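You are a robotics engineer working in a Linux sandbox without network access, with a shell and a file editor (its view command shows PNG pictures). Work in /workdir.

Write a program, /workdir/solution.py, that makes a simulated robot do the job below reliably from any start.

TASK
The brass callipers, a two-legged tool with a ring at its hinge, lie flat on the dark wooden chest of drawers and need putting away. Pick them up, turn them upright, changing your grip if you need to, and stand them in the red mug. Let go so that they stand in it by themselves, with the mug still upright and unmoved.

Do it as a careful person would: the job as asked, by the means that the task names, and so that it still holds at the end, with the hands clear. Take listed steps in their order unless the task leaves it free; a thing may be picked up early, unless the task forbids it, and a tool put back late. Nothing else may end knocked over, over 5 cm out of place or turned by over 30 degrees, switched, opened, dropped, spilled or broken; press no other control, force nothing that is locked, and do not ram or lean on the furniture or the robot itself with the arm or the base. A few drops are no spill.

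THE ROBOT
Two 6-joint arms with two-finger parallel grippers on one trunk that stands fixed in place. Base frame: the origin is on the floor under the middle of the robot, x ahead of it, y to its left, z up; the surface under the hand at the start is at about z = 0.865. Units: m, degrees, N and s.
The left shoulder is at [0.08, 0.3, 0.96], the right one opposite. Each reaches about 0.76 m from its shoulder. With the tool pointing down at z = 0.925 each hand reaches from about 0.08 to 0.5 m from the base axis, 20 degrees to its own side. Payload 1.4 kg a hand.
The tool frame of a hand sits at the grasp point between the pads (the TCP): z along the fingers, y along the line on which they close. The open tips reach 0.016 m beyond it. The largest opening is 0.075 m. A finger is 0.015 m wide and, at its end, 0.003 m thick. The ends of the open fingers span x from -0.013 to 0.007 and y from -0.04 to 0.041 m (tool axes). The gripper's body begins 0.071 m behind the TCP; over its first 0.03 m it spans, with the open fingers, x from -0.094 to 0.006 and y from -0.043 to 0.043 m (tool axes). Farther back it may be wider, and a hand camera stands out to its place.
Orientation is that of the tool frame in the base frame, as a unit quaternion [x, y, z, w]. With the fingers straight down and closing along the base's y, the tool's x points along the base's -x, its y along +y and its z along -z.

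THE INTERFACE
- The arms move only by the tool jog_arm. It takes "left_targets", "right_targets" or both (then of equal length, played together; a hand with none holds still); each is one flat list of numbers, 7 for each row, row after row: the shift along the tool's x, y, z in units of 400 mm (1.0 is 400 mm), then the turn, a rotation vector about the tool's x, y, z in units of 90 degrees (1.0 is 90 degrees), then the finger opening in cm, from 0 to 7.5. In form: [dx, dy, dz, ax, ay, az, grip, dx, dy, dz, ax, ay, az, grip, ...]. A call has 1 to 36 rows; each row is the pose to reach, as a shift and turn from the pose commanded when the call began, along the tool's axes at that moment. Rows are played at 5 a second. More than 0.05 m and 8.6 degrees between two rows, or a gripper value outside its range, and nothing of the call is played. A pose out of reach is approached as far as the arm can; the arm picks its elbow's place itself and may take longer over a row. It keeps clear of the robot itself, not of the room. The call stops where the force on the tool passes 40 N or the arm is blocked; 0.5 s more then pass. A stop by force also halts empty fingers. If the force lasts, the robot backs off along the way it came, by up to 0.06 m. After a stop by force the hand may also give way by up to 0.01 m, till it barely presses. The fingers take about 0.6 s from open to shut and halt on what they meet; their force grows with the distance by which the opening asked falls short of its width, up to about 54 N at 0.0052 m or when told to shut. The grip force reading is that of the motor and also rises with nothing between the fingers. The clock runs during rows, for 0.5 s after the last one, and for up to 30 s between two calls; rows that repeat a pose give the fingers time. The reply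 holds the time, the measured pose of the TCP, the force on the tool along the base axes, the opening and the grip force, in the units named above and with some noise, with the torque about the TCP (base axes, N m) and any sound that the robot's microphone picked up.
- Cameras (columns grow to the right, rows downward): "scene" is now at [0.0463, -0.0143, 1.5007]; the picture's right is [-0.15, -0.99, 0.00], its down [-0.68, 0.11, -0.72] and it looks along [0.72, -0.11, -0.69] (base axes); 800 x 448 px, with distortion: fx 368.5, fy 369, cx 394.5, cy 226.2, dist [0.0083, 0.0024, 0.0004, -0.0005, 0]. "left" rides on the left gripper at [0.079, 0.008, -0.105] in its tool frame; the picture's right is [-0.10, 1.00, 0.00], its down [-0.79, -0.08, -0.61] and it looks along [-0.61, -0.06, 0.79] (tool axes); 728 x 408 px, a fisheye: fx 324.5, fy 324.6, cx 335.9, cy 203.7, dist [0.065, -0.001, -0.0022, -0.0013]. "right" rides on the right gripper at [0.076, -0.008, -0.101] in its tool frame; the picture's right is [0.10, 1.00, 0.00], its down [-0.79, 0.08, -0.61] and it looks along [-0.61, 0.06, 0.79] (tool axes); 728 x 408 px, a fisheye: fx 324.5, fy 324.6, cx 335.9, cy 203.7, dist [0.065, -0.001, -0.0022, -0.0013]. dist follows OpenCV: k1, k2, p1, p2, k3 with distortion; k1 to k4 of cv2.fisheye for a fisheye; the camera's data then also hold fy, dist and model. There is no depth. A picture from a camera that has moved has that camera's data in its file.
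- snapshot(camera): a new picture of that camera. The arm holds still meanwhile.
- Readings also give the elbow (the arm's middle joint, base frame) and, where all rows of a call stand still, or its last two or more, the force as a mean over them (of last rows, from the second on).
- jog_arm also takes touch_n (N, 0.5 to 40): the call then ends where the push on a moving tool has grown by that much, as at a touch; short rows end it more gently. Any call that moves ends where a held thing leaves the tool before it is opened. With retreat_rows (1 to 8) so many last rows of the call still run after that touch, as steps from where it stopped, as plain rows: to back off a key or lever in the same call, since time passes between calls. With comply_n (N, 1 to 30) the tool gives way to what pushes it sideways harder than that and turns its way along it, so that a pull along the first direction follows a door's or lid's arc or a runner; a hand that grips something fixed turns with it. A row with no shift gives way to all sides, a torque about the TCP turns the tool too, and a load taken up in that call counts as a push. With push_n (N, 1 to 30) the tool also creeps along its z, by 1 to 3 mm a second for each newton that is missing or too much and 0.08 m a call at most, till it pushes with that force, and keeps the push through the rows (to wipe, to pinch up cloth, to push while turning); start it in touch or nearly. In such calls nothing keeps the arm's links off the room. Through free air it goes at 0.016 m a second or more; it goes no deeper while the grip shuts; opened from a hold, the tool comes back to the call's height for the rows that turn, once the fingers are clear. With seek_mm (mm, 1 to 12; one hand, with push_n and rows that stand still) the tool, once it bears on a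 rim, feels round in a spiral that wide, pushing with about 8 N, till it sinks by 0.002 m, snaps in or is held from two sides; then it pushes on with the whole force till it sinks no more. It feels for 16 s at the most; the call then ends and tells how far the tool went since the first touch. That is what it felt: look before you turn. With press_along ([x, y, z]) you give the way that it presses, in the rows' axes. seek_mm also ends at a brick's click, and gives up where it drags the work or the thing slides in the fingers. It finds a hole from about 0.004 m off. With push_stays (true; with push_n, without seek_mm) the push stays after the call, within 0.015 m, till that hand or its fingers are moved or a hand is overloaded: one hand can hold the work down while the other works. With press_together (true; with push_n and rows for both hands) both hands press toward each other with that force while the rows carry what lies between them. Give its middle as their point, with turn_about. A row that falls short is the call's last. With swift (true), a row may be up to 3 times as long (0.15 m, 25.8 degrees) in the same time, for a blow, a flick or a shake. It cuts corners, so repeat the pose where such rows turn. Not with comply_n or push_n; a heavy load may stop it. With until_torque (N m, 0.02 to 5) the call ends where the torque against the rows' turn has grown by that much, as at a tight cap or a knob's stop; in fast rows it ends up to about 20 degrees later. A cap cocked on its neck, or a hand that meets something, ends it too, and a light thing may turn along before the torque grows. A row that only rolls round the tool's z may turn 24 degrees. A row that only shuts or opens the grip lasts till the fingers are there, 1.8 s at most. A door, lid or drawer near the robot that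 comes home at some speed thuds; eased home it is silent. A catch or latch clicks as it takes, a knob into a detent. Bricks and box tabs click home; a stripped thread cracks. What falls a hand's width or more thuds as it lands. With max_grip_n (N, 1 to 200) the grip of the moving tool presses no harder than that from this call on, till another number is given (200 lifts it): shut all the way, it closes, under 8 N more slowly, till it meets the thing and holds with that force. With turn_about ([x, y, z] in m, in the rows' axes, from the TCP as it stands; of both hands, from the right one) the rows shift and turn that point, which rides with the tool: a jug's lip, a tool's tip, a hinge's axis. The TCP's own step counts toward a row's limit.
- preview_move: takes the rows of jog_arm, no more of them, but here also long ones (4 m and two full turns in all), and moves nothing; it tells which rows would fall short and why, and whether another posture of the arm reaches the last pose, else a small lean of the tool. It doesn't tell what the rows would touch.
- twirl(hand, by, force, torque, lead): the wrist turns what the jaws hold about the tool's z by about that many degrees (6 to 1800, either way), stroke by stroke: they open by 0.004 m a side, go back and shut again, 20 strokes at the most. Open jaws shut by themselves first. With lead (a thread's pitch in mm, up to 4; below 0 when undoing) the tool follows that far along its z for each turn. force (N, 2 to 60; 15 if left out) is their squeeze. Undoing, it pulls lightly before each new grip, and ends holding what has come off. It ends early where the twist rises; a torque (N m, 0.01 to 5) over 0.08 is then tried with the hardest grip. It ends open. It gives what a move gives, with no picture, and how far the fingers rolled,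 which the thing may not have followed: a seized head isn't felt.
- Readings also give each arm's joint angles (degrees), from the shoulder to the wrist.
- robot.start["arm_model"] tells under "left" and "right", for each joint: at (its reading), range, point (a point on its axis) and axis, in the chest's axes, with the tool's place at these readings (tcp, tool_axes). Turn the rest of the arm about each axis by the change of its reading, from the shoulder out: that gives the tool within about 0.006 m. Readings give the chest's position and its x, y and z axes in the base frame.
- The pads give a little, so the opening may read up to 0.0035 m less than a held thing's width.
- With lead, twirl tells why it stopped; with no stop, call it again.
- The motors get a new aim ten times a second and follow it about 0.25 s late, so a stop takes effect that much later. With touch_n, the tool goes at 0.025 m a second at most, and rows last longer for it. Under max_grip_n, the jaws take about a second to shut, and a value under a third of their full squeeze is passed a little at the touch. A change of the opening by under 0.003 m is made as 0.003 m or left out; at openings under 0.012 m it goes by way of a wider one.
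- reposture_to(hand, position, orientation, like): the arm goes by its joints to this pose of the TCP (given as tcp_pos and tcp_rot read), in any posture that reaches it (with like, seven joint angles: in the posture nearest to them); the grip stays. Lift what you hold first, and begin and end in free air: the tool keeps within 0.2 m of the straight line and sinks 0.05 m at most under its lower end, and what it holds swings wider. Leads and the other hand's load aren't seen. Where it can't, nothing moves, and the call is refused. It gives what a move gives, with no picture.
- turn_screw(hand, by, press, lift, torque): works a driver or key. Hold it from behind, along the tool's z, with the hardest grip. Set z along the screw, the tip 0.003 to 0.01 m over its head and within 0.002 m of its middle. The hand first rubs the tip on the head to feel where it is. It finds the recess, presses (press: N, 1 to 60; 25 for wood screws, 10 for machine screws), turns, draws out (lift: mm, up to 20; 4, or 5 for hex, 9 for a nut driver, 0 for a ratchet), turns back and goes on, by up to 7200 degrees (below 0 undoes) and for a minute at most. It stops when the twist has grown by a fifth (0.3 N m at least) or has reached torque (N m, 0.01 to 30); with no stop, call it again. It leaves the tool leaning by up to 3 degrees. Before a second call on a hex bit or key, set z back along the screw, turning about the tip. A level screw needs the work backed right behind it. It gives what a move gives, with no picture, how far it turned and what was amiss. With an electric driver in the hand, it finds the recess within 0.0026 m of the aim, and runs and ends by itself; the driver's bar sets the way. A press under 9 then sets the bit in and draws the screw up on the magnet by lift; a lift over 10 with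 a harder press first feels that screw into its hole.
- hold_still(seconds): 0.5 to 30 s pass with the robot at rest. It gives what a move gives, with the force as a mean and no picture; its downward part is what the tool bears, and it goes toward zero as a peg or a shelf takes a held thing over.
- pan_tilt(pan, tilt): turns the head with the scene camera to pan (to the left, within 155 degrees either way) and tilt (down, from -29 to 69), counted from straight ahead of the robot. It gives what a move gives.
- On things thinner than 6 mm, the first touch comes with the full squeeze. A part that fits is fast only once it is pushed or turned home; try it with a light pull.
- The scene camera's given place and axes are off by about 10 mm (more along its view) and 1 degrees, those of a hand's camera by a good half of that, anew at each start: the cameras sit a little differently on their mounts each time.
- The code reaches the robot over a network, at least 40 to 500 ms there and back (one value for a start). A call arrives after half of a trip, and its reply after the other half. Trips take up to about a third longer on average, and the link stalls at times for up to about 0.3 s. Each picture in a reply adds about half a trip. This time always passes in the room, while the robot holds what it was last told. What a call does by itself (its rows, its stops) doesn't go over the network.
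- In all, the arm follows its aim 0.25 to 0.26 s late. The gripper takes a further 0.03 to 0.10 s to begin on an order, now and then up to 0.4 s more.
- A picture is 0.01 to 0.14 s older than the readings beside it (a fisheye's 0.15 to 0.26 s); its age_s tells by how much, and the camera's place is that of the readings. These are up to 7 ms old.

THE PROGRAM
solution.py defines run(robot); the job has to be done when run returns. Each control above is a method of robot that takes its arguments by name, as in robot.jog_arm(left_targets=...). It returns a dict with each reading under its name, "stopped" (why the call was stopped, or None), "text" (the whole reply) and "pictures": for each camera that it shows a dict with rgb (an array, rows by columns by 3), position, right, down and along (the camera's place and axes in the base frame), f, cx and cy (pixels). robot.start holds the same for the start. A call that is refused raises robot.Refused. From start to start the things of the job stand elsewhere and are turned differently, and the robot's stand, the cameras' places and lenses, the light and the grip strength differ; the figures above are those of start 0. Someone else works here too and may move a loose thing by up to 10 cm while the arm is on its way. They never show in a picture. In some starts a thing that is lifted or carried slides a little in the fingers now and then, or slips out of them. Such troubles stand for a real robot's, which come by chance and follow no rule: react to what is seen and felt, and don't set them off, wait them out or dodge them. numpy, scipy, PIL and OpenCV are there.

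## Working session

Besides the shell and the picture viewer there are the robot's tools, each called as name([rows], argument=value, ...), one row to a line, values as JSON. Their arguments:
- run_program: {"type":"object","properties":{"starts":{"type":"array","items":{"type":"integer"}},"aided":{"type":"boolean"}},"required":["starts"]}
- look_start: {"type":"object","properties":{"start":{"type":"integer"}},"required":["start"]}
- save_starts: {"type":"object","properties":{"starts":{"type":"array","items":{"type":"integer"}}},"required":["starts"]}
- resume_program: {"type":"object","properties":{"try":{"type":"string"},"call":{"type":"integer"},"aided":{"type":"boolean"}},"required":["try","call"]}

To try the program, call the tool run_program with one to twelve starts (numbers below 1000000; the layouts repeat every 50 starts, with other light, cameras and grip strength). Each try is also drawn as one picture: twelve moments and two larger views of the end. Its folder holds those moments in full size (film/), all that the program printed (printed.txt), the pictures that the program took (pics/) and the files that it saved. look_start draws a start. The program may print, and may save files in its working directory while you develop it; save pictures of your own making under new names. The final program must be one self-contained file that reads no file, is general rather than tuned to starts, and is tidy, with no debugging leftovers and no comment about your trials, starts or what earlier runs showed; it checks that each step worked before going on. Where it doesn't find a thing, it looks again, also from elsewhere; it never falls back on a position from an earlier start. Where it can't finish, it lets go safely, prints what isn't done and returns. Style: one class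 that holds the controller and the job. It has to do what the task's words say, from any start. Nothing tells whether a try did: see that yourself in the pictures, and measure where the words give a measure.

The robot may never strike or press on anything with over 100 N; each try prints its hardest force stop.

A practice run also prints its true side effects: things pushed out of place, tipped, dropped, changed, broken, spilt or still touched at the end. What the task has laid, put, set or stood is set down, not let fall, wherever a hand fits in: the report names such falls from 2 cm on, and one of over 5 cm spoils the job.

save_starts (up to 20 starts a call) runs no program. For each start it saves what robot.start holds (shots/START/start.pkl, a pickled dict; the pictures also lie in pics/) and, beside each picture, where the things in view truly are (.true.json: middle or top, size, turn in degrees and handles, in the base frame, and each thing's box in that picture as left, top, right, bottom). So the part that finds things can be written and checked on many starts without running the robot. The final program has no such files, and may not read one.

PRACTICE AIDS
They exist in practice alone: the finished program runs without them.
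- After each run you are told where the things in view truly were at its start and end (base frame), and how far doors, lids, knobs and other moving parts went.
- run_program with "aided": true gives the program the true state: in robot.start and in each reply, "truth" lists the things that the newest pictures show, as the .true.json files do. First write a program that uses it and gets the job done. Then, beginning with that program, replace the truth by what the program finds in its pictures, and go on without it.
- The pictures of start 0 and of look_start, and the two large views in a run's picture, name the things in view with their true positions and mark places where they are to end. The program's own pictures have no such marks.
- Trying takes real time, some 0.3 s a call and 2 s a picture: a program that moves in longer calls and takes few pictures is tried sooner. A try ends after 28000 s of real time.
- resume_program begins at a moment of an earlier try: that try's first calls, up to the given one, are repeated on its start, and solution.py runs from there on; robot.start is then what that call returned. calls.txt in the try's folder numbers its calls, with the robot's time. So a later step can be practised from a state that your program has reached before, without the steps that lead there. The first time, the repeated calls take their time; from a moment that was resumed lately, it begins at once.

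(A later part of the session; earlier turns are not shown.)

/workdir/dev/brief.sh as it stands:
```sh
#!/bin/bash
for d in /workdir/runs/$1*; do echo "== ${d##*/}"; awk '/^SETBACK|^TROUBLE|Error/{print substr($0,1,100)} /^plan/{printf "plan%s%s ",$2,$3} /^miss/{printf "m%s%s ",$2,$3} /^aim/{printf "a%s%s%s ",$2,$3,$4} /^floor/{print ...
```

run_program(starts=[163,155,151,172], aided=true)

```text
start 163: the program ran to its end; ended at 152 s after 117 calls; force stops 0; side effects: none; picture: runs/022_start163/film.png
truly, at the start (base frame, m): brass map callipers middle [0.573, -0.12, 0.872], turned -90.0 degrees; red mug top [0.48, 0.121, 0.872], turned -143.0 degrees; magnifying glass middle [0.49, -0.32, 0.874], turned -90.0 degrees; plan chest paper drawer middle [0.528, -0.29, 0.754], slid to 0.0 (shut 0.0, open 0.344); mug middle [0.466, 0.11, 0.912], turned -143.0 degrees; book middle [0.602, 0.303, 0.9], turned -90.0 degrees; book middle [0.606, 0.332, 0.901], turned -90.0 degrees; wax tin middle [0.48, -0.52, 0.876], turned -90.0 degrees; book middle [0.612, 0.393, 0.911], turned -90.0 degrees; book middle [0.63, 0.363, 0.918], turned -90.0 degrees; book middle [0.607, 0.447, 0.893], turned -90.0 degrees; book middle [0.635, 0.419, 0.914], turned -90.0 degrees; book middle [0.61, 0.473, 0.891], turned -90.0 degrees; plan chest prints drawer middle [0.528, -0.29, 0.632], slid to 0.0 (shut 0.0, open 0.344); book middle [0.625, 0.491, 0.911], turned -90.0 degrees; book middle [0.613, 0.507, 0.901], turned -90.0 degrees
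truly, at the end (base frame, m): brass map callipers middle [0.486, 0.147, 0.956], turned -13.0 degrees; red mug top [0.48, 0.121, 0.872], turned -143.0 degrees; magnifying glass middle [0.49, -0.32, 0.874], turned -90.0 degrees; wax tin middle [0.48, -0.52, 0.876], turned -90.0 degrees; mug middle [0.466, 0.11, 0.912], turned -143.0 degrees; book middle [0.602, 0.303, 0.9], turned -90.0 degrees; book middle [0.606, 0.332, 0.901], turned -90.0 degrees; book middle [0.612, 0.393, 0.911], turned -90.0 degrees; plan chest paper drawer middle [0.528, -0.29, 0.754], slid to 0.0 (shut 0.0, open 0.344); book middle [0.607, 0.447, 0.893], turned -90.0 degrees; book middle [0.63, 0.363, 0.918], turned -90.0 degrees; duster middle [0.48, -0.65, 0.88]; book middle [0.61, 0.473, 0.891], turned -90.0 degrees; book middle [0.635, 0.419, 0.914], turned -90.0 degrees; book middle [0.613, 0.507, 0.901], turned -90.0 degrees; book middle [0.625, 0.491, 0.911], turned -90.0 degrees
truly, parts that move: plan chest paper drawer slides from 0 (shut) to 344 (open) mm: 0 at the start, 0 to 0 on the way, 0 at the end; plan chest prints drawer slides from 0 (shut) to 344 (open) mm: 0 at the start, 0 to 0 on the way, 0 at the end; thread drawer slides from 0 (shut) to 104 (open) mm: 0 at the start, 0 to 0 on the way, 0 at the end; wax drawer slides from 0 (shut) to 104 (open) mm: -0 at the start, -0 to -0 on the way, -0 at the end; corners drawer slides from 0 (shut) to 104 (open) mm: -0 at the start, -0 to -0 on the way, -0 at the end; chalk drawer slides from 0 (shut) to 104 (open) mm: -0 at the start, -0 to -0 on the way, -0 at the end; screws drawer slides from 0 (shut) to 104 (open) mm: 0 at the start, 0 to 0 on the way, 0 at the end; bands drawer slides from 0 (shut) to 104 (open) mm: -0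 at the start, -0 to -0 on the way, -0 at the end
The callipers stand in the mug.

start 155: the program ran to its end; ended at 300 s after 242 calls; force stops 0; side effects: none; picture: runs/022_start155/film.png
truly, at the start (base frame, m): brass map callipers middle [0.573, -0.07, 0.872], turned -90.0 degrees; red mug top [0.518, 0.141, 0.872], turned -156.0 degrees; magnifying glass middle [0.49, -0.27, 0.874], turned -90.0 degrees; wax tin middle [0.48, -0.47, 0.876], turned -90.0 degrees; plan chest paper drawer middle [0.528, -0.24, 0.754], slid to 0.0 (shut 0.0, open 0.344); mug middle [0.502, 0.134, 0.912], turned -156.0 degrees; book middle [0.602, 0.353, 0.9], turned -90.0 degrees; book middle [0.606, 0.382, 0.901], turned -90.0 degrees; book middle [0.612, 0.443, 0.911], turned -90.0 degrees; book middle [0.63, 0.413, 0.918], turned -90.0 degrees; book middle [0.607, 0.497, 0.893], turned -90.0 degrees; polishing pad middle [0.63, -0.47, 0.88]; book middle [0.635, 0.469, 0.914], turned -90.0 degrees; plan chest prints drawer middle [0.528, -0.24, 0.632], slid to 0.0 (shut 0.0, open 0.344); book middle [0.61, 0.523, 0.891], turned -90.0 degrees; duster middle [0.48, -0.6, 0.88]
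truly, at the end (base frame, m): brass map callipers middle [0.529, 0.166, 0.956], turned -21.0 degrees; red mug top [0.518, 0.141, 0.872], turned -156.0 degrees; magnifying glass middle [0.49, -0.27, 0.874], turned -90.0 degrees; wax tin middle [0.48, -0.47, 0.876], turned -90.0 degrees; mug middle [0.502, 0.134, 0.912], turned -156.0 degrees; duster middle [0.48, -0.6, 0.88]; book middle [0.602, 0.353, 0.9], turned -90.0 degrees; book middle [0.606, 0.382, 0.901], turned -90.0 degrees; book middle [0.612, 0.443, 0.911], turned -90.0 degrees; plan chest paper drawer middle [0.528, -0.24, 0.754], slid to 0.0 (shut 0.0, open 0.344); book middle [0.63, 0.413, 0.918], turned -90.0 degrees; book middle [0.607, 0.497, 0.893], turned -90.0 degrees; book middle [0.61, 0.523, 0.891], turned -90.0 degrees; book middle [0.635, 0.469, 0.914], turned -90.0 degrees; polishing pad middle [0.63, -0.47, 0.88]; book middle [0.613, 0.557, 0.901], turned -90.0 degrees
truly, parts that move: plan chest paper drawer slides from 0 (shut) to 344 (open) mm: 0 at the start, 0 to 0 on the way, 0 at the end; plan chest prints drawer slides from 0 (shut) to 344 (open) mm: 0 at the start, 0 to 0 on the way, 0 at the end; wax drawer slides from 0 (shut) to 104 (open) mm: -0 at the start, -0 to -0 on the way, -0 at the end; thread drawer slides from 0 (shut) to 104 (open) mm: 0 at the start, 0 to 0 on the way, 0 at the end; corners drawer slides from 0 (shut) to 104 (open) mm: -0 at the start, -0 to -0 on the way, -0 at the end; plan chest railways drawer slides from 0 (shut) to 344 (open) mm: 0 at the start, 0 to 0 on the way, 0 at the end; chalk drawer slides from 0 (shut) to 104 (open) mm: -0 at the start, -0 to -0 on the way, -0 at the end; screws drawer slides from 0 (shut) to 104 (open) mm: 0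 at the start, 0 to 0 on the way, 0 at the end
Setback: stopped in row 5 (right hand): the held thing left the tool; the commanded pose is now the measured one
Setback: the callipers are not where they were seen
The callipers stand in the mug.

start 151: the program ran to its end; ended at 147 s after 117 calls; force stops 0; side effects: none; picture: runs/022_start151/film.png
truly, at the start (base frame, m): brass map callipers middle [0.573, -0.12, 0.872], turned -90.0 degrees; red mug top [0.442, 0.122, 0.872], turned -179.0 degrees; magnifying glass middle [0.49, -0.32, 0.874], turned -90.0 degrees; mug middle [0.424, 0.122, 0.912], turned -179.0 degrees; plan chest paper drawer middle [0.528, -0.29, 0.754], slid to 0.0 (shut 0.0, open 0.344); book middle [0.602, 0.303, 0.9], turned -90.0 degrees; book middle [0.606, 0.332, 0.901], turned -90.0 degrees; wax tin middle [0.48, -0.52, 0.876], turned -90.0 degrees; book middle [0.612, 0.393, 0.911], turned -90.0 degrees; book middle [0.63, 0.363, 0.918], turned -90.0 degrees; book middle [0.607, 0.447, 0.893], turned -90.0 degrees; book middle [0.635, 0.419, 0.914], turned -90.0 degrees; book middle [0.61, 0.473, 0.891], turned -90.0 degrees; plan chest prints drawer middle [0.528, -0.29, 0.632], slid to 0.0 (shut 0.0, open 0.344); book middle [0.625, 0.491, 0.911], turned -90.0 degrees; book middle [0.613, 0.507, 0.901], turned -90.0 degrees
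truly, at the end (base frame, m): brass map callipers middle [0.446, 0.148, 0.956], turned -10.0 degrees; red mug top [0.442, 0.122, 0.872], turned -179.0 degrees; magnifying glass middle [0.49, -0.32, 0.874], turned -90.0 degrees; wax tin middle [0.48, -0.52, 0.876], turned -90.0 degrees; mug middle [0.424, 0.122, 0.912], turned -179.0 degrees; plan chest paper drawer middle [0.528, -0.29, 0.754], slid to 0.0 (shut 0.0, open 0.344); book middle [0.602, 0.303, 0.9], turned -90.0 degrees; book middle [0.606, 0.332, 0.901], turned -90.0 degrees; book middle [0.612, 0.393, 0.911], turned -90.0 degrees; book middle [0.607, 0.447, 0.893], turned -90.0 degrees; duster middle [0.48, -0.65, 0.88]; book middle [0.63, 0.363, 0.918], turned -90.0 degrees; book middle [0.61, 0.473, 0.891], turned -90.0 degrees; book middle [0.635, 0.419, 0.914], turned -90.0 degrees; book middle [0.613, 0.507, 0.901], turned -90.0 degrees; book middle [0.625, 0.491, 0.911], turned -90.0 degrees
truly, parts that move: plan chest paper drawer slides from 0 (shut) to 344 (open) mm: 0 at the start, 0 to 0 on the way, 0 at the end; plan chest prints drawer slides from 0 (shut) to 344 (open) mm: 0 at the start, 0 to 0 on the way, 0 at the end; thread drawer slides from 0 (shut) to 104 (open) mm: 0 at the start, 0 to 0 on the way, 0 at the end; wax drawer slides from 0 (shut) to 104 (open) mm: -0 at the start, -0 to -0 on the way, -0 at the end; corners drawer slides from 0 (shut) to 104 (open) mm: -0 at the start, -0 to -0 on the way, -0 at the end; chalk drawer slides from 0 (shut) to 104 (open) mm: -0 at the start, -0 to -0 on the way, -0 at the end; screws drawer slides from 0 (shut) to 104 (open) mm: 0 at the start, 0 to 0 on the way, 0 at the end; bands drawer slides from 0 (shut) to 104 (open) mm: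 -0 at the start, -0 to -0 on the way, -0 at the end
The callipers stand in the mug.

start 172: the program ran to its end; ended at 210 s after 162 calls; force stops 1, the hardest at 40 N; side effects: none; picture: runs/022_start172/film.png
truly, at the start (base frame, m): brass map callipers middle [0.623, -0.07, 0.872], turned -90.0 degrees; mug middle [0.46, 0.178, 0.912], turned -101.0 degrees; magnifying glass middle [0.54, -0.27, 0.874], turned -90.0 degrees; wax tin middle [0.53, -0.47, 0.876], turned -90.0 degrees; plan chest paper drawer middle [0.578, -0.24, 0.754], slid to 0.0 (shut 0.0, open 0.344); book middle [0.652, 0.353, 0.9], turned -90.0 degrees; book middle [0.656, 0.382, 0.901], turned -90.0 degrees; book middle [0.662, 0.443, 0.911], turned -90.0 degrees; book middle [0.68, 0.413, 0.918], turned -90.0 degrees; plan chest prints drawer middle [0.578, -0.24, 0.632], slid to 0.0 (shut 0.0, open 0.344); duster middle [0.53, -0.6, 0.88]; book middle [0.657, 0.497, 0.893], turned -90.0 degrees; polishing pad middle [0.68, -0.47, 0.88]; book middle [0.685, 0.469, 0.914], turned -90.0 degrees; book middle [0.66, 0.523, 0.891], turned -90.0 degrees; book middle [0.675, 0.541, 0.911], turned -90.0 degrees
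truly, at the end (base frame, m): brass map callipers middle [0.487, 0.209, 0.956], turned -62.0 degrees; red mug top [0.464, 0.196, 0.872], turned -102.0 degrees; mug middle [0.46, 0.179, 0.912], turned -102.0 degrees; magnifying glass middle [0.54, -0.27, 0.874], turned -90.0 degrees; wax tin middle [0.53, -0.47, 0.876], turned -90.0 degrees; duster middle [0.53, -0.6, 0.88]; book middle [0.652, 0.353, 0.9], turned -90.0 degrees; book middle [0.656, 0.382, 0.901], turned -90.0 degrees; plan chest paper drawer middle [0.578, -0.24, 0.754], slid to 0.0 (shut 0.0, open 0.344); book middle [0.662, 0.443, 0.911], turned -90.0 degrees; book middle [0.68, 0.413, 0.918], turned -90.0 degrees; book middle [0.657, 0.497, 0.893], turned -90.0 degrees
truly, parts that move: plan chest paper drawer slides from 0 (shut) to 344 (open) mm: 0 at the start, 0 to 0 on the way, 0 at the end; plan chest prints drawer slides from 0 (shut) to 344 (open) mm: 0 at the start, 0 to 0 on the way, 0 at the end; plan chest railways drawer slides from 0 (shut) to 344 (open) mm: 0 at the start, 0 to 0 on the way, 0 at the end; wax drawer slides from 0 (shut) to 104 (open) mm: -0 at the start, -0 to -0 on the way, -0 at the end; thread drawer slides from 0 (shut) to 104 (open) mm: 0 at the start, 0 to 0 on the way, 0 at the end; corners drawer slides from 0 (shut) to 104 (open) mm: -0 at the start, -0 to -0 on the way, -0 at the end; screws drawer slides from 0 (shut) to 104 (open) mm: 0 at the start, 0 to 0 on the way, 0 at the end; chalk drawer slides from 0 (shut) to 104 (open) mm: -0 at the start, -0 to -0 on the way, -0 at the end
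Setback: stopped in row 4 (right hand): the force on the tool passed its limit at 40 N (the readings are from after the stop); the commanded pose is now the measured one
Setback: the callipers have been moved
The callipers stand in the mug.
```

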